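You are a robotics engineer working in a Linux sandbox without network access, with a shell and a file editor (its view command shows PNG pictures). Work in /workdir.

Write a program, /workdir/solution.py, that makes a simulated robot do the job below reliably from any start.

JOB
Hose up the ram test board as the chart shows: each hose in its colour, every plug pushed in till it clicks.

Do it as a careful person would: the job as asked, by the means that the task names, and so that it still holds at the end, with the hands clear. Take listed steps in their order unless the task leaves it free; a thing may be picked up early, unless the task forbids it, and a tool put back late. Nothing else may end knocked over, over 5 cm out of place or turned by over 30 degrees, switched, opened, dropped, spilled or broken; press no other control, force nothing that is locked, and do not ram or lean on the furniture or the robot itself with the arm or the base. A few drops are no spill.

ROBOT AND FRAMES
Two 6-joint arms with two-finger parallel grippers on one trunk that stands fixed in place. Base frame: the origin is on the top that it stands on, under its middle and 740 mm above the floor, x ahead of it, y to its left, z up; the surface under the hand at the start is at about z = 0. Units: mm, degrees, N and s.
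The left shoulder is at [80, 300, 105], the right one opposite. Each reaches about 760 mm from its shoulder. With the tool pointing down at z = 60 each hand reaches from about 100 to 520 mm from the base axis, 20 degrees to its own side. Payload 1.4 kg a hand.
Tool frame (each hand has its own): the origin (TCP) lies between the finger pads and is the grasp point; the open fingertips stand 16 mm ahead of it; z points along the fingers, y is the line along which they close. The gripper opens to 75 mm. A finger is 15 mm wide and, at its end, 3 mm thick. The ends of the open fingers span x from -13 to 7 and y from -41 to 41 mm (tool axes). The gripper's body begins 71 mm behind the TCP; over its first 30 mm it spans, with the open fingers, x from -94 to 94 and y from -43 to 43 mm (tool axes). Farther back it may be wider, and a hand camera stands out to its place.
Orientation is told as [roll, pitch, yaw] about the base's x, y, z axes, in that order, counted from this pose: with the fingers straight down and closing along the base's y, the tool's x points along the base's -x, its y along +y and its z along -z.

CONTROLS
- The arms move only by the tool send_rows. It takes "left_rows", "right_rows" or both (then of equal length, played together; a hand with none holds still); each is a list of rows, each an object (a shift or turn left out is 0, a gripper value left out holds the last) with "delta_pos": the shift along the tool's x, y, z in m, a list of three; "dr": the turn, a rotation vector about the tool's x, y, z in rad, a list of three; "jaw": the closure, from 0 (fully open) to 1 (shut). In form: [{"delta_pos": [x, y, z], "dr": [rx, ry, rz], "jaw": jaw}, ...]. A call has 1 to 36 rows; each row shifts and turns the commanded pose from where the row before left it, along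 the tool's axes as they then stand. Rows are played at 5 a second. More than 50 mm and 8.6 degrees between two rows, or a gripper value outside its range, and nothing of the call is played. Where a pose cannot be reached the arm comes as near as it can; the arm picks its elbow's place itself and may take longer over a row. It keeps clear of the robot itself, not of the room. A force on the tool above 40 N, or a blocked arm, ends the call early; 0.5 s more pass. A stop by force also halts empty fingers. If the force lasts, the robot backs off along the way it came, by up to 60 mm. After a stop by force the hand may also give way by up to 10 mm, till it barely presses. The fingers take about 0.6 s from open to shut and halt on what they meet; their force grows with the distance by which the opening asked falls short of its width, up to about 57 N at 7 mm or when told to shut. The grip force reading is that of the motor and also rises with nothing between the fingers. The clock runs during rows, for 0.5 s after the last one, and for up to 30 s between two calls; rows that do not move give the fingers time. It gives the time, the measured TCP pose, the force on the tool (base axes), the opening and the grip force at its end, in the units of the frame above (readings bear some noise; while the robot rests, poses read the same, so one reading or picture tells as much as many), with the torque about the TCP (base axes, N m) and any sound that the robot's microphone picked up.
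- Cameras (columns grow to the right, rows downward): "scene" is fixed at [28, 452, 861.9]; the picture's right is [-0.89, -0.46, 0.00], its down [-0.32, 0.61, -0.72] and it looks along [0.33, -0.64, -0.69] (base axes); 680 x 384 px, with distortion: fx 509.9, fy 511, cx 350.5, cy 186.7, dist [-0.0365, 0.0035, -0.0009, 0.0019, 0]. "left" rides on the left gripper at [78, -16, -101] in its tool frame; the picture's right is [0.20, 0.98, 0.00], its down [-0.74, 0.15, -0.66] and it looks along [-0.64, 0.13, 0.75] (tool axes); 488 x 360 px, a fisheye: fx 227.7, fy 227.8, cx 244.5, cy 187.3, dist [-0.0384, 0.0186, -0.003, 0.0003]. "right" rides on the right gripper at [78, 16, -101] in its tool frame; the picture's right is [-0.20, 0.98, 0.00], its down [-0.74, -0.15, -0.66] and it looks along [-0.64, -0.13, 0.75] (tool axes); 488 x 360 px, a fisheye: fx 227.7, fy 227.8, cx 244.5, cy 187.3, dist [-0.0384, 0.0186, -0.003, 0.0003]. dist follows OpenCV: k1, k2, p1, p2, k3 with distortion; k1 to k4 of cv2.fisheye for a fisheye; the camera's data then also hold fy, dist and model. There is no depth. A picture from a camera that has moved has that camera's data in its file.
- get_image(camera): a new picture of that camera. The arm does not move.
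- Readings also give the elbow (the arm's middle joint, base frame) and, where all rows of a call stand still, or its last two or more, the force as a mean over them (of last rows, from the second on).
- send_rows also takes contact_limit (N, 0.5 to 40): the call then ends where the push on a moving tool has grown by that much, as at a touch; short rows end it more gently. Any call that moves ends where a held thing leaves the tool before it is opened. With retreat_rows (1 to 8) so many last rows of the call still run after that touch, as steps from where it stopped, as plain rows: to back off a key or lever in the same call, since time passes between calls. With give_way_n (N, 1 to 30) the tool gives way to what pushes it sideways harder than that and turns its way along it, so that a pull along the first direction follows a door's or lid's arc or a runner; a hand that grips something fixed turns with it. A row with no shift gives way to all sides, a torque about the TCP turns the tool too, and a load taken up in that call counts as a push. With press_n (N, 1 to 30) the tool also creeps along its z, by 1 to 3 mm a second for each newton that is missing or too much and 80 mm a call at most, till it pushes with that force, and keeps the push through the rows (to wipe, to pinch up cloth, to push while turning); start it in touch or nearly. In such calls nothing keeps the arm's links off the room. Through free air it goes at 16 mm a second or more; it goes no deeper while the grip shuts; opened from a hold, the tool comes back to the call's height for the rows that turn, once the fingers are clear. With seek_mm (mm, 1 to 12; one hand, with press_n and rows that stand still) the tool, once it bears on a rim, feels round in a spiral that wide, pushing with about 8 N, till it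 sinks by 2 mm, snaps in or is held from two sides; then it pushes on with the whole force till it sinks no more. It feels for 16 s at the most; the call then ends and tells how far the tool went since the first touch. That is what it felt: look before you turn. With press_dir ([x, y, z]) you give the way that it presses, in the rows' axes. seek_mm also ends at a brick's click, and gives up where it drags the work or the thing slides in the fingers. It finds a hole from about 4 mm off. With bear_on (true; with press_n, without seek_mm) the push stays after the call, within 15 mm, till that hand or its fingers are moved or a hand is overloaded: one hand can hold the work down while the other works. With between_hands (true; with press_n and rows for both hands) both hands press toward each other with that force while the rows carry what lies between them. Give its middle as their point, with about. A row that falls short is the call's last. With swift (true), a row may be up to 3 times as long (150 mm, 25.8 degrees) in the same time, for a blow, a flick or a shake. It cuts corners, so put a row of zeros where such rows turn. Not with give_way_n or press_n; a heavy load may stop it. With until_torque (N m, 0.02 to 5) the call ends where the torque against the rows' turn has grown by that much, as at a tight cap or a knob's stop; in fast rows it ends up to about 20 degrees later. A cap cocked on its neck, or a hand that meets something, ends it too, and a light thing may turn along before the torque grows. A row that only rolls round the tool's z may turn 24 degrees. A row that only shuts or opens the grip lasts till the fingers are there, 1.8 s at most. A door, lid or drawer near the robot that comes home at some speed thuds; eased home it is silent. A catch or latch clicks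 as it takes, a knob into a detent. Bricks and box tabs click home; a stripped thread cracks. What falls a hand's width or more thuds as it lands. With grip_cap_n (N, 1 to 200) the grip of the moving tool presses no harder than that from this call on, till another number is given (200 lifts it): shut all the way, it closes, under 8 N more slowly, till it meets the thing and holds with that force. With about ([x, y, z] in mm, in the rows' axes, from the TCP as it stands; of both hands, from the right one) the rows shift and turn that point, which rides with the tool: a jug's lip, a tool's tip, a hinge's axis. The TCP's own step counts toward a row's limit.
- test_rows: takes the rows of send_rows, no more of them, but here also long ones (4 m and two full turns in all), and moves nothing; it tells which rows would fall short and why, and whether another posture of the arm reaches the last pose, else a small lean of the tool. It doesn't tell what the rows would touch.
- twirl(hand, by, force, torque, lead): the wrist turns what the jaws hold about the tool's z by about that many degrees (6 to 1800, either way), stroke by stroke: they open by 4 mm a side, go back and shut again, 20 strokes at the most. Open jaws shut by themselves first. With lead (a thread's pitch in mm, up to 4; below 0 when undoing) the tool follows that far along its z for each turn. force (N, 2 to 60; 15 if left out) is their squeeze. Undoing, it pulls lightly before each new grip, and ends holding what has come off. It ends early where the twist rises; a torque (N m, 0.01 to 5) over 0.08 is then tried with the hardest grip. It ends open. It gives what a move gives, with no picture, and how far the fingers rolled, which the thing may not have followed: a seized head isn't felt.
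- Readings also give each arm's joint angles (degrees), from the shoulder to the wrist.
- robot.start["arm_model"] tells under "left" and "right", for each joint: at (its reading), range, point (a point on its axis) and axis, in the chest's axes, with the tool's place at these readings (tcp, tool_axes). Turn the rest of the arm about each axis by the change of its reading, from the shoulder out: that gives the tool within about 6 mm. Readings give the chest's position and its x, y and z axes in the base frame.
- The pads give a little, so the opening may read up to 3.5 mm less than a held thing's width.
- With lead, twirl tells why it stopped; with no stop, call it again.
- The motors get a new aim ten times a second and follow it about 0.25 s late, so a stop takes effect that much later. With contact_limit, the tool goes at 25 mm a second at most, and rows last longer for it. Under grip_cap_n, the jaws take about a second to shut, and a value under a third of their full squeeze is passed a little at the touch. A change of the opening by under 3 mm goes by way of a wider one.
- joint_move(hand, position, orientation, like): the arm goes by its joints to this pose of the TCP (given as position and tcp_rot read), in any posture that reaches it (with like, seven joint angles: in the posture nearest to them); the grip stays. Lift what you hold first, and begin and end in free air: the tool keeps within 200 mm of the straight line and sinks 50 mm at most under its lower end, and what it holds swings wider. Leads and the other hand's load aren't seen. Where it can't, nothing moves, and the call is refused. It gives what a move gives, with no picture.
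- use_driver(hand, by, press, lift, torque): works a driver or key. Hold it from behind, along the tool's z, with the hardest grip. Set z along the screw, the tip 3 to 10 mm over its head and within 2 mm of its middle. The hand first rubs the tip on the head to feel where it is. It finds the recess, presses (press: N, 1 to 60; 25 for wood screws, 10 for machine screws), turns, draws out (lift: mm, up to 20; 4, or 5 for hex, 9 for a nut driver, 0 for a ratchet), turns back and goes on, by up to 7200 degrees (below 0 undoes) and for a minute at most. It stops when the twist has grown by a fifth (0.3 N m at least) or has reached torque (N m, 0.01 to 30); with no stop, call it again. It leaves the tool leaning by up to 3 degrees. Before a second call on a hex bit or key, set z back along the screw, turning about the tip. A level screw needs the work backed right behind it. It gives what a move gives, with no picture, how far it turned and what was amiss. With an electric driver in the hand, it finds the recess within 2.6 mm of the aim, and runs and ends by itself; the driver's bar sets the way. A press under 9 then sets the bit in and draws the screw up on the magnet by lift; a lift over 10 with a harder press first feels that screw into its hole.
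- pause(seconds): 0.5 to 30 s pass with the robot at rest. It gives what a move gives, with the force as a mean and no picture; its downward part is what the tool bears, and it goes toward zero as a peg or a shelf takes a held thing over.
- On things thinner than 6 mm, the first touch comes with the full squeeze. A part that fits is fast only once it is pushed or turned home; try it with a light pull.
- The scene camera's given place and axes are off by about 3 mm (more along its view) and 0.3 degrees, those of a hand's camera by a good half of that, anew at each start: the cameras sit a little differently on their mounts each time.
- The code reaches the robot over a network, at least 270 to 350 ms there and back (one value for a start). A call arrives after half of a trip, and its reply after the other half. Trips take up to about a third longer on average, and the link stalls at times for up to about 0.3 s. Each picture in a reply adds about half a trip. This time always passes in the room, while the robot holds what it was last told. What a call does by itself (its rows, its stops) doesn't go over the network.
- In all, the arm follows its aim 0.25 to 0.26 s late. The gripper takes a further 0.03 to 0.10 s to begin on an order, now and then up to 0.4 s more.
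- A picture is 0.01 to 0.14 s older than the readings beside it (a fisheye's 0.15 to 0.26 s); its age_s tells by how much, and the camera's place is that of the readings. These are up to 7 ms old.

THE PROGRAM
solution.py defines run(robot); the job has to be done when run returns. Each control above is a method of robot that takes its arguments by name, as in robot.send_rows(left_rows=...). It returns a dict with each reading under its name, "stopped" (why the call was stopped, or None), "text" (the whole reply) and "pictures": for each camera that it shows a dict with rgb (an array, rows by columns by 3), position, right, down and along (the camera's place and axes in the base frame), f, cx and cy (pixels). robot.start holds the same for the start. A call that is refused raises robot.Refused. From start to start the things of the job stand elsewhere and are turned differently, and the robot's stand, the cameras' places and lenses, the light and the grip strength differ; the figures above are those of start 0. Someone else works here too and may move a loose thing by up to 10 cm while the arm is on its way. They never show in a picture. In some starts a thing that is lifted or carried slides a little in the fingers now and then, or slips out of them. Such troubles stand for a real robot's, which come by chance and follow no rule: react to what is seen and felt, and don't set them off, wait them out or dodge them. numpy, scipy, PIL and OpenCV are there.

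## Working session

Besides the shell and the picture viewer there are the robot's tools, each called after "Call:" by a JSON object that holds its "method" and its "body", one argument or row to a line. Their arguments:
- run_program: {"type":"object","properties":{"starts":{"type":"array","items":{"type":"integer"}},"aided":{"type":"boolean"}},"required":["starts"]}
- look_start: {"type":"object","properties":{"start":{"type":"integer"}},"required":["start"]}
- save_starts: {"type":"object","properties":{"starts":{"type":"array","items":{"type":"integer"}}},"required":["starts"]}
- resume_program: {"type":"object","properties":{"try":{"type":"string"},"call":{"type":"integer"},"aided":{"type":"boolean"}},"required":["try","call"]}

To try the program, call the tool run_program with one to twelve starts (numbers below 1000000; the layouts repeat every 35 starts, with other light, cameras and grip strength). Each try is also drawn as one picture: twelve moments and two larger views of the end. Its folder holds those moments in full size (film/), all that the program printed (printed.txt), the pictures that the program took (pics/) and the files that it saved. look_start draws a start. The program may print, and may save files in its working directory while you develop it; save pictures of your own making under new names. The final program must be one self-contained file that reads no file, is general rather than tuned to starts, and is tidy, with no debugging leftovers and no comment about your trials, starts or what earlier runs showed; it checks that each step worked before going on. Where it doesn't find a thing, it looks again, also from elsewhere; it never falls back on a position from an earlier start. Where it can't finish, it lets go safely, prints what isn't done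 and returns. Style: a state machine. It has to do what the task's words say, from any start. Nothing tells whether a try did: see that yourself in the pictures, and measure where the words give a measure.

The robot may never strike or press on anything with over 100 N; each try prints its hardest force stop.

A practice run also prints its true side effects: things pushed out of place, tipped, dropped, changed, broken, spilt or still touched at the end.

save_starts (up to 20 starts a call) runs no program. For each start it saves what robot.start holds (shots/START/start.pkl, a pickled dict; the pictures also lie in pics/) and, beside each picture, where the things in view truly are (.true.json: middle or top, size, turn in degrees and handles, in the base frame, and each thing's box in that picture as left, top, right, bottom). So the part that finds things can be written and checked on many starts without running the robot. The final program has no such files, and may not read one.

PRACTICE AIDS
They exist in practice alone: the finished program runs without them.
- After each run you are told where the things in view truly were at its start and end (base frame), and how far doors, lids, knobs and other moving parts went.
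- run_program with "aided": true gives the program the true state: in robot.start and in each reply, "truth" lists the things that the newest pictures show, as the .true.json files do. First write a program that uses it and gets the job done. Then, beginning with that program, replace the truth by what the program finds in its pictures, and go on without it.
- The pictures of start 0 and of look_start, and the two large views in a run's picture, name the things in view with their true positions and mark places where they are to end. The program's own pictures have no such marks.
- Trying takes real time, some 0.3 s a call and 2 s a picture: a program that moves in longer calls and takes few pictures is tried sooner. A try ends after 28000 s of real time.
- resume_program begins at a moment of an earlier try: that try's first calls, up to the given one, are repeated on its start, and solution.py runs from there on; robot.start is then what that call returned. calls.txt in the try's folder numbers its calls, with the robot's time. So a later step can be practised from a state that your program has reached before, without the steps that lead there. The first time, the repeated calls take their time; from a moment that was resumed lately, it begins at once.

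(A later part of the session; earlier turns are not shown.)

```bash
cd /workdir; cat lib/70_job.py
```

```text
# ---------------------------------------------------------------- the job

# Tries at a port: how far ahead to set the plug's tip, its pitch, how wide to feel round and for how many rows.
TRIES = [(1, 0, 9, 36), (5, -5, 9, 36), (-4, 4, 9, 36), (1, 0, 14, 72), (8, -7, 12, 72), (-7, 7, 12, 72)]
DIRECTIONS = sphere(300)
PATIENCE, TIME_ALLOWED = 50, 3600

# How a hose was seen to hang: its far plug's pose in the held plug's frame, and a cost for taking it at each heading.
Hung = namedtuple('Hung', 'plug costs')


def sharpness(cameras, points):
    """For level things at these points, how many pixels of each camera go to a millimetre at the least."""
    d = cameras[..., None, :3, 3] - points
    return 228 * d[..., 2] / dot(d, d)


class Job:
    """A state machine: each state is a method that returns the next one, or raises a Setback."""

    def __init__(self, robot):
        self.rig = Rig(robot)
        self.arms, self.survey, self.room = self.rig.arms, self.rig.survey, self.rig.room
        self.uncalibrated, self.hoses, self.bare = list(SIDE), list(HOSES), set()
        self.checked = self.caught = False
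        self.seats = self.missing = None
        self.cells = self.unseen = self.chosen = self.hung = None
        self.leads, self.retakes, self.setbacks = [], 0, 0

    def run(self):
        state, patience = self.decide, PATIENCE
        while patience and state and self.rig.state['t'] < TIME_ALLOWED:
            try:
                state = state()
            except (Setback, self.rig.robot.Refused) as trouble:
                print(f'{state.__name__}: {trouble}')
                state, patience, self.setbacks = self.decide, patience - 1, self.setbacks + 1
                if self.setbacks % 6 == 0:  # new grips may help where new tries do not
                    for arm in self.arms.values():
                        arm.sure = False
        self.finish()

    @property
    def colour(self):
        return self.hoses[0][0]

    def holders(self):
        return [hand for hand, arm in self.arms.items() if arm.grip is not None]

    def decide(self):
        """Chooses the next state from where the two plugs of the hose in work are."""
        held, anchor = self.holders(), self.room.anchor
        self.rig.dangling = held[0] if len(held) == 1 and not anchor else None
        self.rig.drift = self.hung = self.room.reached_for = None
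        if self.cells is None:
            return self.find_board
        if self.uncalibrated:
            return self.calibrate
        if not held and ('pop' in self.rig.sounds or not self.hoses and not self.checked):
            return self.check
        if not self.hoses:
            return None
        if anchor and held and self.holds_well(held[0]):
            return self.plug_second if self.reaches(held[0]) else self.lay_down
        if anchor:
            return self.retake if self.retakes and not held else self.unplug
        if not self.seats:
            return self.plan
        if not held:
            return self.search
        if len(held) == 1:
            return self.lift_clear if self.caught else self.hand_over
        return self.plug_first if all(map(self.holds_well, held)) else self.let_go

    # ------------------------------------------------ getting to know the board and the arms

    def find_board(self):
        rig = self.rig
        for hand in SIDE:
            rig.rest(hand)
        for hand, y in (('left', -30), ('right', -200), ('left', -120), ('right', -60), ('right', -290), ('left', 90)):
            rig.rest(OTHER[hand])
            area = level_grid([340, y, PORT_HEIGHT], 120, 140, 20).reshape(-1, 3)
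            tools, cameras = rig.viewpoints(hand, [340, y, PORT_HEIGHT], 260, 400)
            cover = rig.shows(hand, cameras, area) * np.clip(5 * sharpness(cameras, area) - 1.4, 0, 1)
            if rig.view(hand, tools, -20 * cover.mean(1), reach=300).ports:
                self.room.board_found()
                x, y = self.survey.board()[:2, 3]
                self.cells = self.room.resting(level_grid([(x + 230) / 2, y, 0], (x + 370) / 2, 420, 28).reshape(-1, 3))
                self.unseen = self.likely()
                self.uncalibrated = [hand, OTHER[hand]]
                return self.decide
        raise Setback('the board is not in sight')

    def calibrate(self):
        """Looks at the ports from many postures, to learn where an arm truly is."""
        rig, hand, seen, counted = self.rig, self.uncalibrated[0], [], 0
        rig.rest(OTHER[hand])
        while counted < 8 and len(seen) < 14:
            ports = apply(self.survey.board(), PORT_POINTS)
            tools, cameras = rig.viewpoints(hand, ports, 170, 330)
            shown = (rig.shows(hand, cameras, ports) & (sharpness(cameras, ports) > 0.5)).sum(1)
            novelty = np.min([norm(inverse(hand, tools) - q) for q in seen] + [np.full(len(tools), 100)], 0)
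            picture = rig.view(hand, tools, -np.minimum(shown, 8) - novelty / 15, 60 if counted < 2 else 16, shake=0.7)
            seen.append(picture.q)
            counted += picture.ports > 0
            self.arms[hand].doubt = [25, 15, 8, 4, 0][min(counted, 4)]
        if counted < 4:
            raise Setback(f'the {hand} camera does not find the ports')
        self.uncalibrated.remove(hand)
        return self.decide

    def plan(self):
        """Settles which hose is next and how it goes in; a colour that was not found waits for its next turn."""
        colours = {self.colour} if self.holders() else {hose[0] for hose in self.hoses}
        self.hoses, self.seats = make_plan(self.rig, self.hoses, colours - {self.missing} or colours)
        return self.decide

    def seat(self, hand):
        """The seat that this hand's plug is meant for."""
        return self.seats[bool(self.room.anchor) or hand != self.seats[0].hand]

    def reaches(self, hand):
        return self.seat(hand).hand == hand

    def suiting(self, hand):
        """For each slant of grip, by how much it is worse than the best."""
        costs = self.seat(hand).costs.min(0) if self.reaches(hand) else SLANT_COSTS
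        return costs - costs.min()

    def seatings(self, hand):
        """For each heading, the steps by which this hand would bring its plug home, and their cost."""
        port, grips = self.seat(hand).port, self.arms[hand].grip[None]
        far_port, = {seat.port for seat in self.seats} - {port}
        costs = seat_costs(self.rig, hand, port, grips, 1.0)
        costs += leading_costs(self.room, port, far_port, port == self.seats[1].port)
        return seat_steps(self.room, port, grips)[:, 0], costs[:, 0]

    def holds_well(self, hand):
        """Whether a hand's grip suits its port; with each setback, less is asked of it."""
        arm, bearable = self.arms[hand], self.seat(hand).costs.min() + 4 + self.setbacks
        return arm.sure and 48 < slant_of(arm.grip) < 70 and (not self.reaches(hand) or self.seatings(hand)[1].min() < bearable)

    # ------------------------------------------------ finding and picking up a plug

    def likely(self):
        """How likely a loose plug that can be taken is in each cell of the table."""
        x, y, _ = apply(inv(self.survey.board()), self.cells).T
        clear = reduce(np.minimum, [norm((self.cells - FOOT[hand])[:, :2]) - 70 for hand in SIDE],
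                       self.room.to_chart(self.cells) - 20) > 0
        return clear * np.where(np.abs(y) > 150, 1, 0.25) * np.interp(self.cells[:, 0], [0, 100, 380, 600], [0.3, 1, 1, 0.3])

    def look_around(self):
        """Takes the picture that shows most of what is unseen, and notes the plugs in it."""
        rig, options = self.rig, []
        for hand in SIDE:
            tools, cameras = rig.viewpoints(hand, self.cells[self.unseen > 0.3 * self.unseen.max()], 220, 380)
            cover = rig.shows(hand, cameras, self.cells) & (sharpness(cameras, self.cells) > 0.52)
            cost = 4 * self.arms[hand].resting - cover @ self.unseen / 4
            options.append((rig.choose({hand: tools}, cost, limit=0.5, extra=8.0)[1], hand, tools, cost))
        _, hand, tools, cost = min(options, key=lambda option: option[0])
        rig.rest(OTHER[hand])
        picture = rig.view(hand, tools, cost)
        seen = (sharpness(picture.T, self.cells) > 0.48) & ~hidden(picture, self.cells, self.room)
        self.unseen *= np.where(seen, 0.1, 0.93)
        self.note(picture)

    def note(self, picture):
        """Adds the plugs that a picture shows to the leads."""
        middle = self.cells.mean(0)
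        points = self.room.resting(level_grid(middle, *(self.cells.max(0) - middle)[:2] + 30, 2.5).reshape(-1, 3))
        points = points[sharpness(picture.T, points) > 0.35]
        points = points[(self.room.to_chart(points) > 20) & (self.room.hard(points + 10 * UP) > 9)]
        on_table = self.room.hard(points * [1, 1, 0] + 17.5 * UP) > 12
        searches = [(colour, on_table, 0.55, 0) for colour in sorted({hose[0] for hose in self.hoses})]
        if self.setbacks:  # the hose may have fallen on the board, many of whose parts look like a black plug
            searches.append((self.colour, ~on_table, 0.76 if self.colour == 'black' else 0.58, 3))
        for colour, area, least, cost in searches:
            for score, plug in find_plugs([picture], colour, points[area], toward(np.arange(0, 360, 15)), 6, level=True):
                if score > least and not hidden(picture, along(plug, np.array([[10], [30], [55]])), self.room).any():
                    self.leads.append((colour, plug, cost + 12 * max(0.85 - score, 0) + 6 * clutter(picture, plug)))

    def forget(self, place, radius):
        """Drops the leads of the colour in work that lie near a place."""
        self.leads = [lead for lead in self.leads if lead[0] != self.colour or norm(along(lead[1], BITE) - place) > radius]

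    def belongs(self, plug):
        """Whether a plug can be the free one of the hose in work."""
        sleeve = along(plug, SLEEVE_MIDDLE)
        if any(norm(sleeve - along(self.room.seated(port), SLEEVE_MIDDLE)) < 20 for link in self.room.links for port in link):
            return False
        return not self.rig.dangling or self.room.hard(sleeve) > 12 and norm(sleeve - self.held()[:3, 3]) > 75

    def grasp(self, hand, plug):
        """The best approach to a lying plug, and its cost. Where there is no room, the hose behind the plug will do."""
        grips = [(slant, 0, min(cost, 14)) for slant, cost in zip(SLANTS, self.suiting(hand))]
        grips += [(slant, behind, cost + abs(abs(slant) - 90) / 20)
                  for slant in np.r_[54:125:8, -120:-55:8] for behind, cost in ((0, 12), (45, 18), (75, 21))]
        headings, slants, behind, cost = (a.flatten() for a in np.broadcast_arrays(HEADINGS[:, None], *np.transpose(grips)))
        steps = approaches(backed(plug, -behind[:, None]), headings, slants, *((9.5, 18.0) if plug[2, 2] < 0.35 else (7.0, 0.0)))
        cost += 8 * np.abs(steps[:, 2, 2, 1]) + 20 * np.maximum(steps[:, 2, 2, 2] + 0.3, 0)
        sunk = max((self.room.resting(along(plug, BITE)) - along(plug, BITE))[2], 0)
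        raised = shifted(steps, np.outer([0, 0, 3], UP) + sunk * UP)
        best, cost = self.rig.choose({hand: raised}, cost, limit=0.8, opening=30.0, alone=True)
        return None if best is None else shifted(steps[best], -2 * (behind[best] > 0) * UP), cost

    def search(self):
        """Looks over the table till a plug of the wanted colour shows that a hand can take."""
        options = [(cost + self.grasp(hand, plug)[1], hand, plug) for colour, plug, cost in self.leads
                   if colour == self.colour for hand in SIDE]
        cost, *self.chosen = min(options, key=lambda option: option[0], default=[np.inf])
        left_to_see = self.unseen.sum() / self.likely().sum()
        if cost < np.interp(left_to_see, [0.1, 0.15, 0.6], [99, 9, 4.5]):
            return self.pick
        if left_to_see < 0.1:
            self.leads, self.unseen, self.missing, self.seats = [], self.likely(), self.colour, None
            raise Setback(f'no {self.colour} plug is to be seen within reach')
        self.look_around()
        return self.search

    def inspect(self, hand, guess, radius):
        """The pose of a plug within that radius of the guess, from the first two views that agree on it, and those views."""
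        rig, pictures, centre = self.rig, [], along(guess, SLEEVE_MIDDLE)
        mine, other = self.arms[hand].shape(), self.arms[OTHER[hand]].shape()
        balls = np.vstack([other.centres, mine.centres[-2:]]), np.r_[other.radii, mine.radii[-2:]]
        good, fair, weight = (0.7, 0.58, 12) if self.colour == 'black' else (0.6, 0.5, 5)
        steps = np.arange(-radius, radius + 1, 2.6 + radius / 100)
        points = centre + np.stack(np.meshgrid(steps, steps, steps[np.abs(steps) < 90]), -1).reshape(-1, 3)
        points = points[(points[:, 2] > 0) & (norm(points - centre) < radius)]
        wanted = np.vstack([along(guess, np.array([[-15], [85]] * 5)), centre + 0.55 * radius * sphere(14)])
        hose, found = along(guess, np.array([[110], [140]])), []
        for _ in range(4):
            tools, cameras = rig.viewpoints(hand, centre, 160, 185 + 0.6 * radius, 8000)
            eyes = cameras[:, :3, 3]
            d = unit(eyes - centre)
            backdrop = centre - d * (centre[2] / np.maximum(d[:, 2:], 0.2))
            cost = 12 * np.maximum(np.abs(d @ guess[:3, 2]) - 0.5, 0) + 12 * np.maximum(0.45 - d[:, 2], 0)
            cost += weight * np.clip(1 - self.room.leeway(backdrop, eyes, balls) / (10 + 0.5 * radius), 0, 1)
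            cost += 8 * (self.room.leeway(centre + 0 * eyes, eyes, balls, 12) < 1)
            cost += 1.2 * (~rig.shows(hand, cameras, wanted)).sum(1)
            cost += 2.0 * (guess[2, 2] > 0.35) * (~rig.shows(hand, cameras, hose, fingers=True)).sum(1)
            cost += sum(25 * np.maximum(d @ unit(p.T[:3, 3] - centre) - 0.72, 0) for p in pictures) / max(len(pictures), 1)
            picture = rig.view(hand, tools, cost, shake=0.7)
            for pair in ([p, picture] for p in pictures if unit(p.T[:3, 3] - centre) @ unit(picture.T[:3, 3] - centre) < 0.94):
                found += [(score - norm(along(plug, SLEEVE_MIDDLE) - centre) / radius / 5, score, plug, pair) for score, plug
                          in find_plugs(pair, self.colour, points, DIRECTIONS[DIRECTIONS @ guess[:3, 2] > 0.65], 3)
                          if score > fair and self.belongs(plug)]
            pictures.append(picture)
            _, score, *best = max(found, key=lambda item: item[0], default=(0, 0))
            if score > good:
                break
        if not found:
            raise Setback(f'the {self.colour} plug is not where it was expected')
        return best

    def levelled(self, pictures, plug, slope):
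        """The pose of a plug, given that it lies flat if it is about at the level of its ground and within that slope."""
        sleeve = along(plug, SLEEVE_MIDDLE)
        if abs(plug[2, 2]) > slope or norm(self.room.resting(sleeve) - sleeve) > 7:
< truncated lines 262-355 >
...       ways = np.linspace(hanging(self.arms[holder].plug())[0], tips, 8)[2:] * [1, 1, 0] + 120 * UP
        snags = np.maximum(140 - self.room.soft(tips), 0) + np.maximum(110 - self.room.soft(ways).min(0), 0)
        some, turns = RANDOM.choice(high, count), RANDOM.choice(len(HEADINGS), count)
        tools, plugs, tips = tools[some], plugs[some], tips[some]
        if self.hung:
            others, cost = holding(plugs @ self.hung.plug, HEADINGS[turns], grip), self.hung.costs[turns]
        else:
            tilts = spread([-tilt, -tilt, 0], [tilt, tilt, 0], count)
            others = holding(pose(Rot.from_rotvec(tilts, degrees=True).as_matrix(), tips), HEADINGS[turns], grip)
            cost = norm(tilts) / 15 + 0.8 * np.cos(np.radians(HEADINGS[turns] - heading(leaning(plugs))))
        detour = rig.detour(holder, tools)
        cost = (cost + self.twist_cost(holder, plugs, heading(others[:, :3, 2])) + detour + 2 * (detour > 0.01)
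                + 3 * (self.room.hard(tips * [1, 1, 0] + 60 * UP) < 55) + snags[some] / 30
                + np.maximum(22 - slack(inverse(other, others)), 0) / 4 + ((norm(tips - FOOT[other]) - 300) / 120) ** 2
                + np.maximum(15 - slack(inverse(holder, tools)), 0) / 4 + np.maximum(140 - tools[:, 0, 3], 0) / 30
                + self.setbacks * spread(0, 0.3, count))
        best, _ = rig.choose({holder: np.stack([tools, tools], 1), other: np.stack([backed(others, HOVER), others], 1)},
                             cost, limit=0.8, extra=12.0, opening=45.0, reaching=True)
        if best is None:
            raise Setback('there is no place where the hands can meet')
        return {holder: inverse(holder, tools[best]), other: inverse(other, others[best])}

    def approach(self, hand, plug, costs, opening):
        """The best approach to a plug that hangs or stands, given a cost for each heading and slant, and its cost."""
        steps = approaches(plug, HEADINGS[:, None], SLANTS, 7.0).reshape(-1, 3, 4, 4)
        costs = (costs + self.suiting(hand)).ravel() + self.rig.detour(hand, steps[:, 0]) / 2
        if self.rig.dangling:
            costs += self.twist_cost(self.rig.dangling, self.held(), heading(steps[:, 2, :3, 2]))
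        best, cost = self.rig.choose({hand: steps}, costs, limit=0.85, opening=opening, reaching=True)
        return None if best is None else steps[best], cost

    def hand_over(self):
        """One hand lets the hose hang, and the other one takes its far plug. If that hangs badly, it is shown anew."""
        rig, holder, known = self.rig, self.rig.dangling, self.hung
        taker = OTHER[holder]
        slant = self.suiting(taker).argmin()
        goal = self.meeting(holder, grip_at(SLANTS[slant]), 0)[holder]
        if np.abs(goal - self.arms[holder].goal()).max() > 0.1:
            rig.rest(taker)
            rig.travel({holder: goal})
            rig.pause(7)
        held = self.held()
        usual = hanging(held)[0]
        self.caught = bool(self.room.links)
        plug, pictures = self.inspect(taker, *((held @ known.plug, 50) if known else (pose(np.eye(3), usual), 150)))
        self.caught = False
        hose = trace(pictures, self.colour, plug)
        costs = bulge(taker, plug, np.vstack([hose, np.linspace(hose[-1], along(held, 90), 10)]))
        rig.drift = (plug[:3, 3] - usual) @ about(2, heading(leaning(held)))
        self.hung = Hung(inv(held) @ plug, costs[:, slant])
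        steps, cost = self.approach(taker, plug, costs, 45.0)
        if cost > 7 and not known:
            return self.hand_over
        if cost > 14:
            raise Setback('the hanging plug cannot be reached')
        self.take(taker, plug, pictures, steps, 40.0)
        return self.decide

    def lift_clear(self):
        """Lifts the hose high over the board, as a far plug that is not found may have caught in a hose that is in."""
        holder, self.caught = self.rig.dangling, False
        self.rig.rest(OTHER[holder])
        self.hoist(holder, self.survey.board()[:3, 3] + 240 * UP)
        return self.decide

    def let_go(self):
        """A hand whose grip does not suit its port lets its plug hang from the other hand."""
        hand = min(SIDE, key=self.holds_well)
        arm = self.arms[hand]
        self.rig.travel(self.meeting(OTHER[hand], arm.grip, 45))
        self.seats, self.setbacks = None, self.setbacks + 1
        arm.jaws(45)
        arm.move(backed(arm.tool(), HOVER), pace=0.5)
        return self.decide

    # ------------------------------------------------ plugging in

    def clicks(self, arm, plug, radius, rows):
        """One try at the port under the tip of this plug's pose; tells whether the plug clicked home."""
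        aim = shifted(plug, arm.settle(shifted(plug, 7 * UP) @ inv(arm.grip)))
        before = len(self.rig.sounds)
        try:
            arm.feel(aim, radius, rows)
            aim = shifted(aim, (arm.plug() - plug)[:3, 3] * [1, 1, 0])
            for force, tilt in PUSHES:
                if 'snap' not in self.rig.sounds[before:]:
                    arm.push(aim, force, tilt)
        except Setback:
            if 'snap' not in self.rig.sounds[before:] and (arm.grip is None or not arm.sure):
                raise
        return 'snap' in self.rig.sounds[before:]

    def push_in(self, hand, home):
        """Brings the plug down into its port till it clicks, lets go and draws the hand back."""
        arm, port = self.arms[hand], self.seat(hand).port
        arm.move(shifted(home, 30 * UP), pace=0.6, shake=0.5)
        self.rig.look(hand)
        plug = pose(about(2, heading(home[:3, 2])), self.survey.port(port))
        for ahead, pitch, radius, rows in TRIES:
            if self.clicks(arm, plug @ pose(about(1, pitch), [ahead, 0, 0]), radius, rows):
                break
            arm.move(shifted(arm.tool(), (PIN_LENGTH + 10) * UP), pace=0.3)
        else:
            arm.sure, arm.barred = False, np.vstack([arm.barred, inverse(hand, home)])
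            arm.move(shifted(home, HIGH_OVER_PORT * UP), pace=0.6)
            raise Setback(f'the plug does not go into {port}')
        self.bare.discard(port)
        if self.room.anchor:
            self.room.links.append(self.hoses.pop(0)[1:])
            self.seats, self.missing, self.checked, self.retakes, self.setbacks = None, None, False, 0, 0
        self.room.anchor = None if self.room.anchor else port
        arm.jaws(26)
        arm.move(backed(arm.tool(), HOVER), pace=0.5)

    def stations(self, hand, grip, steps, costs, count=40000):
        """The best of these steps at a port, and joint angles at which the other hand holds the hose off this one."""
        waiter, tip = self.arms[OTHER[hand]], (steps[0, 2] @ grip)[:3, 3]
        waits = pose(facing(spread(-150, 150, count), spread(0, 85, count), spread(-90, 90, count)),
                     tip + spread([-220, -220, 80], [220, 220, 340], count))
        waits = waits[slack(inverse(waiter.hand, waits)) > 8]
        plugs, turns = waits @ waiter.grip, RANDOM.choice(np.flatnonzero(costs < costs.min() + 1.5), len(waits))
        cost = (costs[turns] + 10 * tension(steps[turns, ::2] @ grip, plugs[:, None]).max(1) ** 2 - plugs[:, 2, 2]
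                - dot(unit(plugs[:, :3, 3] - tip), toward(HEADINGS[turns])) + self.rig.detour(waiter.hand, waits))
        best, _ = self.rig.choose({hand: steps[turns, :3], waiter.hand: np.stack([waits] * 3, 1)}, cost, limit=1.0)
        if best is None:
            raise Setback('there is no place for both hands over the board')
        return steps[turns[best]], inverse(waiter.hand, waits[best])

    def plug_first(self):
        """Both hands carry the hose over the board, and one of them plugs in."""
        hand = self.seats[0].hand
        (high, _, home, _), wait = self.stations(hand, self.arms[hand].grip, *self.seatings(hand))
        self.rig.travel({hand: inverse(hand, high), OTHER[hand]: wait})
        self.push_in(hand, home)
        return self.decide

    def plug_second(self):
        hand, = self.holders()
        self.rig.rest(OTHER[hand])
        steps, costs = self.seatings(hand)
        best, cost = self.rig.choose({hand: steps[:, :3]}, costs + self.setbacks * spread(0, 0.3, len(costs)), limit=1.5)
        if cost > UNFIT:
            raise Setback('there is no way to the port')
        high, _, home, _ = steps[best]
        self.rig.travel({hand: inverse(hand, high)})
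        self.push_in(hand, home)
        return self.decide

    # ------------------------------------------------ when one plug is in, and the other one cannot follow at once

    def lay_down(self, count=3000):
        """Stands the free plug on the table, where the hand that reaches its port can take it."""
        rig, (hand,), spots = self.rig, self.holders(), []
        arm, anchor = self.arms[hand], self.room.seated(self.room.anchor)
        rig.rest(OTHER[hand])
        for bearing, (span, lean) in product(np.arange(0, 360, 12), ((165, 20), (215, 35))):
            plug = pose(about(2, bearing) @ about(1, lean), anchor[:3, 3] * [1, 1, 0] - span * toward(bearing) + 3 * UP)
            hose = spanned(plug, anchor)
            if self.room.hard(plug[:3, 3] + 40 * UP) > 35 and self.room.soft(hose[:9]).min() > 0:
                tilts = Rot.from_rotvec(spread([-25, -30, 0], [25, 30, 0], count), degrees=True)
                tools = holding(plug @ pose(tilts.as_matrix(), np.zeros(3)), spread(-180, 180, count), arm.grip)
                best, cost = rig.choose({hand: np.stack([shifted(tools, 70 * UP), shifted(tools, 4 * UP)], 1)},
                                        np.degrees(tilts.magnitude()) / 12, limit=0.85)
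                if best is not None:
                    steps = approaches(plug, HEADINGS, SLANTS[2], 7.0)
                    cost += rig.choose({OTHER[hand]: steps}, bulge(OTHER[hand], plug, hose)[:, 2], alone=True)[1]
                    spots.append((cost, tools[best], plug))
        cost, tool, plug = min(spots, key=lambda spot: spot[0], default=(np.inf, None, None))
        if cost == np.inf:
            raise Setback('there is no place to put the plug down')
        rig.travel({hand: inverse(hand, shifted(tool, 70 * UP))})
        arm.move(tool, pace=0.4)
        self.chosen, self.retakes = (OTHER[hand], plug), 3
        arm.jaws(40)
        arm.move(backed(tool, HOVER), pace=0.4)
        return self.decide

    def take_standing(self, hand, guess, radius):
        """Takes a plug that stands on the table or in a port; returns the pose that has it drawn up along its axis."""
        plug, pictures = self.inspect(hand, guess, radius)
        steps, _ = self.approach(hand, plug, bulge(hand, plug, trace(pictures, self.colour, plug)), 32.0)
        if steps is None:
            raise Setback('the plug cannot be reached')
        self.take(hand, plug, pictures, steps, 32.0)
        return shifted(steps[-1], HIGH_OVER_PORT * plug[:3, 2])

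    def retake(self):
        hand, guess = self.chosen
        self.retakes -= 1
        self.rig.rest(OTHER[hand])
        self.arms[hand].move(self.take_standing(hand, guess, 70), pace=0.4)
        return self.decide

    def unplug(self):
        """Draws the plug that is in out again, so that the hose can be begun anew."""
        rig, room, grips = self.rig, self.room, grip_at(SLANTS[2:3])
        port = room.reached_for = room.anchor
        self.hoses, self.seats = make_plan(rig, self.hoses, {self.colour})
        costs = {hand: seat_costs(rig, hand, port, grips)[:, 0] for hand in SIDE if hand not in self.holders()}
        hand = min(costs, key=lambda hand: costs[hand].min())
        rig.rest(hand if self.holders() else OTHER[hand])
        if self.holders():
            rig.travel({OTHER[hand]: self.stations(hand, grips[0], seat_steps(room, port, grips)[:, 0], costs[hand])[1]})
        high = self.take_standing(hand, pose(np.eye(3), room.seated(port)[:3, 3]), 20)
        room.anchor, self.retakes, before = None, 0, rig.sounds
        self.arms[hand].move(high, pace=0.2)
        rig.sounds = before
        if self.holders() == [hand]:
            self.hoist(hand, high[:3, 3])
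        return self.decide

    # ------------------------------------------------ the end

    def check(self):
        """Looks at the board from several sides; a hose that has left one of its ports bare is to be done again."""
        rig, room, eyes = self.rig, self.room, []
        ports, (seen, seen_bare) = apply(self.survey.board(), PORT_POINTS), np.zeros((2, len(PORTS)))
        for hand in sorted([*SIDE] * 2, key=lambda hand: (self.arms[hand].resting, hand)):
            rig.rest(OTHER[hand])
            tools, cameras = rig.viewpoints(hand, ports, 200, 340)
            cost = sum(np.maximum(2 - norm(cameras[:, :3, 3] - eye) / 75, 0) for eye in eyes)
            cost -= (rig.shows(hand, cameras, ports) & (sharpness(cameras, ports) > 0.55)) @ (~room.free / (1 + seen))
            picture = rig.view(hand, tools, cost)
            shown = (sharpness(picture.T, ports) > 0.5) & ~hidden(picture, ports + 40 * UP, room)
            seen_bare += shown & [is_bare(picture, port) for port in ports]
            seen, eyes = seen + shown, eyes + [picture.T[:3, 3]]
        views_needed = 1 if 'pop' in rig.sounds else 2
        self.bare |= {name for name, count in zip(PORTS, seen_bare) if count >= views_needed}
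        rig.sounds, self.checked = '', True
        undone = [hose for hose in HOSES if hose[1:] in room.links and self.bare & set(hose[1:])]
        if room.anchor in self.bare:
            room.anchor = None
        if undone and not room.anchor:
            room.links.remove(undone[0][1:])
            room.anchor = min(set(undone[0][1:]) - self.bare, default=None)
            self.hoses, self.seats, self.unseen = undone[:1] + self.hoses, None, self.likely()
            raise Setback(f'the {self.colour} hose has come out')
        return self.decide

    def finish(self):
        """Lowers and lets go of whatever is still held, takes both hands away from the work and tells what is left."""
        rig = self.rig
        for hand in self.holders():
            arm = self.arms[hand]
            lower = shifted(arm.tool(), -np.outer(np.arange(0, 300, 10), UP))
            clear = rig.crowding({hand: inverse(hand, lower)}, alone=True) < 0.8
            with suppress(Setback, rig.robot.Refused):
                arm.move(lower[max(np.argmin(np.r_[clear, False]) - 1, 0)], pace=0.5)
            with suppress(Setback, rig.robot.Refused):
                arm.jaws(45)
        rig.dangling = None
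        for hand in [*SIDE] * 3:
            with suppress(Setback, rig.robot.Refused):
                rig.rest(hand)
        for colour, a, b in HOSES:
            if (a, b) not in self.room.links or self.bare & {a, b}:
                print(f'Not done: the {colour} hose from {a} to {b}')
        if 'pop' in rig.sounds:
            print('Not done: a plug was heard to come out of its port')
```

```bash
cd /workdir; sed -n 255,360p lib/70_job.py; cat lib/60_plan.py
```

```text
            raise Setback(f'the {self.colour} plug is not where it was expected')
        return best

    def levelled(self, pictures, plug, slope):
        """The pose of a plug, given that it lies flat if it is about at the level of its ground and within that slope."""
        sleeve = along(plug, SLEEVE_MIDDLE)
        if abs(plug[2, 2]) > slope or norm(self.room.resting(sleeve) - sleeve) > 7:
            return plug
        return refine(pictures, self.colour, plug_pose(self.room.resting(sleeve), unit(plug[:3, 2] * [1, 1, 0])), level=True)

    def take(self, hand, plug, pictures, steps, opening):
        """Goes over a plug, makes sure that it is still there, and shuts the fingers on it."""
        rig, arm = self.rig, self.arms[hand]
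        rig.travel({hand: inverse(hand, steps[0])}, shake=0.7, opening=45.0)
        near, sleeve = rig.look(hand), along(plug, SLEEVE_MIDDLE)
        exact = refine([*pictures, near, near], self.colour, plug)
        if exact[:3, 2] @ plug[:3, 2] < 0.97:  # one more view cannot overturn the axis
            exact = plug_pose(along(exact, SLEEVE_MIDDLE), plug[:3, 2])
        exact = self.levelled([near], exact, 0.2)
        by_hose = norm(steps[-1, :3, 3] - sleeve) > 30
        if score_of([near], self.colour, exact) < 0.5:
            if not by_hose:
                raise Setback(f'the {self.colour} plug has moved')
            exact = plug
        R = turn(np.degrees(np.cross(plug[:3, 2], exact[:3, 2])))
        hover, close, there = pose(R, along(exact, BITE) - R @ along(plug, BITE)) @ steps
        bias = arm.settle(close, opening=opening)
        arm.move(shifted(there, bias), pace=0.15, shake=0.3)
        grip = squeezed(inv(arm.tool()) @ exact)
        thinnest, thickest = (HOSE_GRIP, PLUG_GRIP) if by_hose else (PLUG_GRIP, MORE_THAN_PLUG)
        if not thinnest < arm.jaws(0) < thickest:
            arm.jaws(opening)
            arm.move(close, hover, pace=0.5)
            raise Setback('the fingers did not shut on the plug alone')
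        arm.grip, arm.sure = grip, not by_hose

    def pick(self):
        rig, (hand, guess) = self.rig, self.chosen
        self.forget(along(guess, BITE), 18)
        self.unseen = np.maximum(self.unseen, self.likely() * (norm(self.cells - guess[:3, 3]) < 100))
        rig.rest(OTHER[hand])
        plug, pictures = self.inspect(hand, guess, 45)
        plug = self.levelled(pictures, plug, 0.35)
        steps, _ = self.grasp(hand, plug)
        if steps is None:
            raise Setback('the plug cannot be reached')
        self.take(hand, plug, pictures, steps, 27.0)
        self.forget(along(plug, HOSE_LENGTH + PLUG_LENGTH), 80)
        self.unseen = np.maximum(self.unseen, self.likely() * (norm(self.cells - along(plug, 150)) < 260))
        self.arms[hand].move(*steps[1::-1], pace=0.4)
        self.hoist(hand, along(plug, 130))
        return self.decide

    def high_poses(self, hand, count, level=0.0):
        """Random tool poses in which a hose would hang from this hand down to near that level, and its plug's poses.

        Once it is known how the hose hangs, they keep the hand's tilt, and some are its present pose."""
        now = forward(hand, self.arms[hand].goal())
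        tools = pose(facing(spread(-150, 150, count), spread(-20, 85, count), spread(-100, 100, count)),
                     spread([50, -560, 200], [480, 420, 400], count) + level * UP)
        if self.rig.drift is not None:
            tools[:, :3, :3] = about(2, spread(-120, 120, count)) @ now[:3, :3]
            tools[:count // 500] = now
        tools = tools[slack(inverse(hand, tools)) > 7]
        plugs = tools @ self.arms[hand].grip
        return tools[plugs[:, 2, 0] < 0.05], plugs[plugs[:, 2, 0] < 0.05]

    def hoist(self, hand, place):
        """Lifts a hose over the place where it lies, so that its far end is dragged along its own line."""
        rig = self.rig
        tools, plugs = self.high_poses(hand, 60000, place[2])
        cost = norm(hanging(plugs)[0] - place - 30 * UP) / 30 + 2 * rig.detour(hand, tools)
        rig.dangling = hand
        best, _ = rig.choose({hand: tools}, cost)
        rig.dangling = None
        if best is not None:
            rig.travel({hand: inverse(hand, tools[best])})

    # ------------------------------------------------ getting both plugs into the hands

    def held(self):
        """The pose of the plug that the hose hangs from."""
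        return self.arms[self.rig.dangling].plug()

    def twist_cost(self, holder, plugs, headings):
        if not (self.holds_well(holder) and all(map(self.reaches, SIDE))):
            return 0.0
        seats = self.seat(holder), self.seat(OTHER[holder])
        near, far = (self.survey.port(seat.port) for seat in seats)
        finals = [HEADINGS[seat.costs.min(1).argmin()] for seat in seats]
        return (twist(plugs, headings, finals, heading(far - near)) / 130) ** 2

    def meeting(self, holder, grip, tilt, count=40000):
        """Joint angles for the holder and for the other hand, which is at the hanging plug with this grip."""
        rig, other = self.rig, OTHER[holder]
        tools, plugs = self.high_poses(holder, 2 * count)
        tips = hanging(plugs, rig.drift)[0]
        high = np.flatnonzero((tips[:, 2] > 40) & (tips[:, 2] < 170))
        if not len(high):
            raise Setback('the hose does not hang as it should')
        ways = np.linspace(hanging(self.arms[holder].plug())[0], tips, 8)[2:] * [1, 1, 0] + 120 * UP
        snags = np.maximum(140 - self.room.soft(tips), 0) + np.maximum(110 - self.room.soft(ways).min(0), 0)
        some, turns = RANDOM.choice(high, count), RANDOM.choice(len(HEADINGS), count)
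        tools, plugs, tips = tools[some], plugs[some], tips[some]
        if self.hung:
            others, cost = holding(plugs @ self.hung.plug, HEADINGS[turns], grip), self.hung.costs[turns]


# ---------------------------------------------------------------- which hose next, and which hand to which port

# The chart: each hose's colour and its two ports.
HOSES = [('black', 'OUT', 'P'), ('orange', 'NOSE1', 'B1'), ('blue', 'TAIL1', 'A1'), ('blue', 'TAIL2', 'A2'),
         ('orange', 'NOSE2', 'B2')]
HIGH_OVER_PORT = 95.0
PUSHES = [(14, 2.0), (18, 4.5)]  # the force, and by how many degrees the plug is rocked meanwhile
UNFIT = 99.0

# A plug's way in: the hand, the port, and a cost for each heading of the hand and each slant of its grip.
Seat = namedtuple('Seat', 'hand port costs')


def seat_steps(room, port, grips):
    """For each heading and grip the tool's poses high over a port, half way down, with the plug home, and drawn back."""
    home = pose(about(2, HEADINGS[:, None]), room.seated(port)[:3, 3]) @ inv(grips)
    return np.stack([shifted(home, HIGH_OVER_PORT * UP), shifted(home, 45 * UP), home, backed(home, HOVER)], 2)


def seat_costs(rig, hand, port, grips, limit=0.85):
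    """For each heading and grip, a cost for how tight it is to plug in; the arm must also have room to press."""
    steps = seat_steps(rig.room, port, grips)
    q = inverse(hand, steps)
    tight, within = np.full(q.shape[:2], 2.0), np.nonzero(slack(q).min(-1) > 3)
    home = q[within][:, 2]
    pressing = home + PUSHES[-1][0] * bending(hand, home, grips[within[1]])
    tight[within] = np.maximum(rig.crowding({hand: q[within]}, opening=13.5, alone=True).max(-1),
                               cramp(hand, pressing, arm_shape(hand, pressing, 13.0)) - 0.2)
    costs = 10 * tight ** 2 + np.maximum(25 - slack(q).min(-1), 0) / 30 + 5 * rig.room.squash(hand, steps[:, :, 2])
    return np.where(tight < limit, costs, UNFIT)


def leading_costs(room, port, far_port, anchored):
    """For each heading at a port, a cost for how badly the hose leads from the hand toward its other port."""
    plugs, far = pose(about(2, HEADINGS), room.survey.port(port) + 45 * UP), room.seated(far_port)
    astray = wrap(HEADINGS - heading(far[:3, 3] - plugs[0, :3, 3]))
    return ((astray / 130) ** 2 + anchored * 10 * tension(plugs, far) ** 2)[:, None]


def make_plan(rig, hoses, colours):
    """The best order for the hoses that begins with one of these colours, and the two seats for its first hose."""
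    room, links = rig.room, rig.room.links

    @cache
    def beside(hand, port, other):
        room.links = links + [other[1:]] if other else links
        costs = seat_costs(rig, hand, port, grip_at(SLANTS)) + SLANT_COSTS
        room.links = links
        return costs

    @cache
    def best_seats(hose, earlier):
        def seat(hand, port, far_port, anchored):
            costs = np.max([beside(hand, port, other) for other in earlier or [None]], 0)
            return Seat(hand, port, costs + leading_costs(room, port, far_port, anchored))

        options = [(seat(first, a, b, False), seat(second, b, a, True))
                   for (a, b), first, second in product(permutations(hose[1:]), SIDE, SIDE)]
        # With one hand for both, the second plug has to be put down and taken anew, for which the board's end has room.
        same_hand = (8 if 'NOSE2' in hose else 25) + 1.5 * len(links + list(earlier))
        over_arch = 2.0 * ('NOSE1' in hose and any('TAIL1' in other for other in (*links, *earlier)))
        totals = [a.costs.min() + b.costs.min() + same_hand * (a.hand == b.hand) + over_arch for a, b in options]
        return min(totals), options[np.argmin(totals)]

    order = min((order for order in permutations(hoses) if order[0][0] in colours),
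                key=lambda order: sum(0.99 ** i * best_seats(hose, frozenset(order[:i]))[0] for i, hose in enumerate(order)))
    return list(order), best_seats(order[0], frozenset())[1]
```

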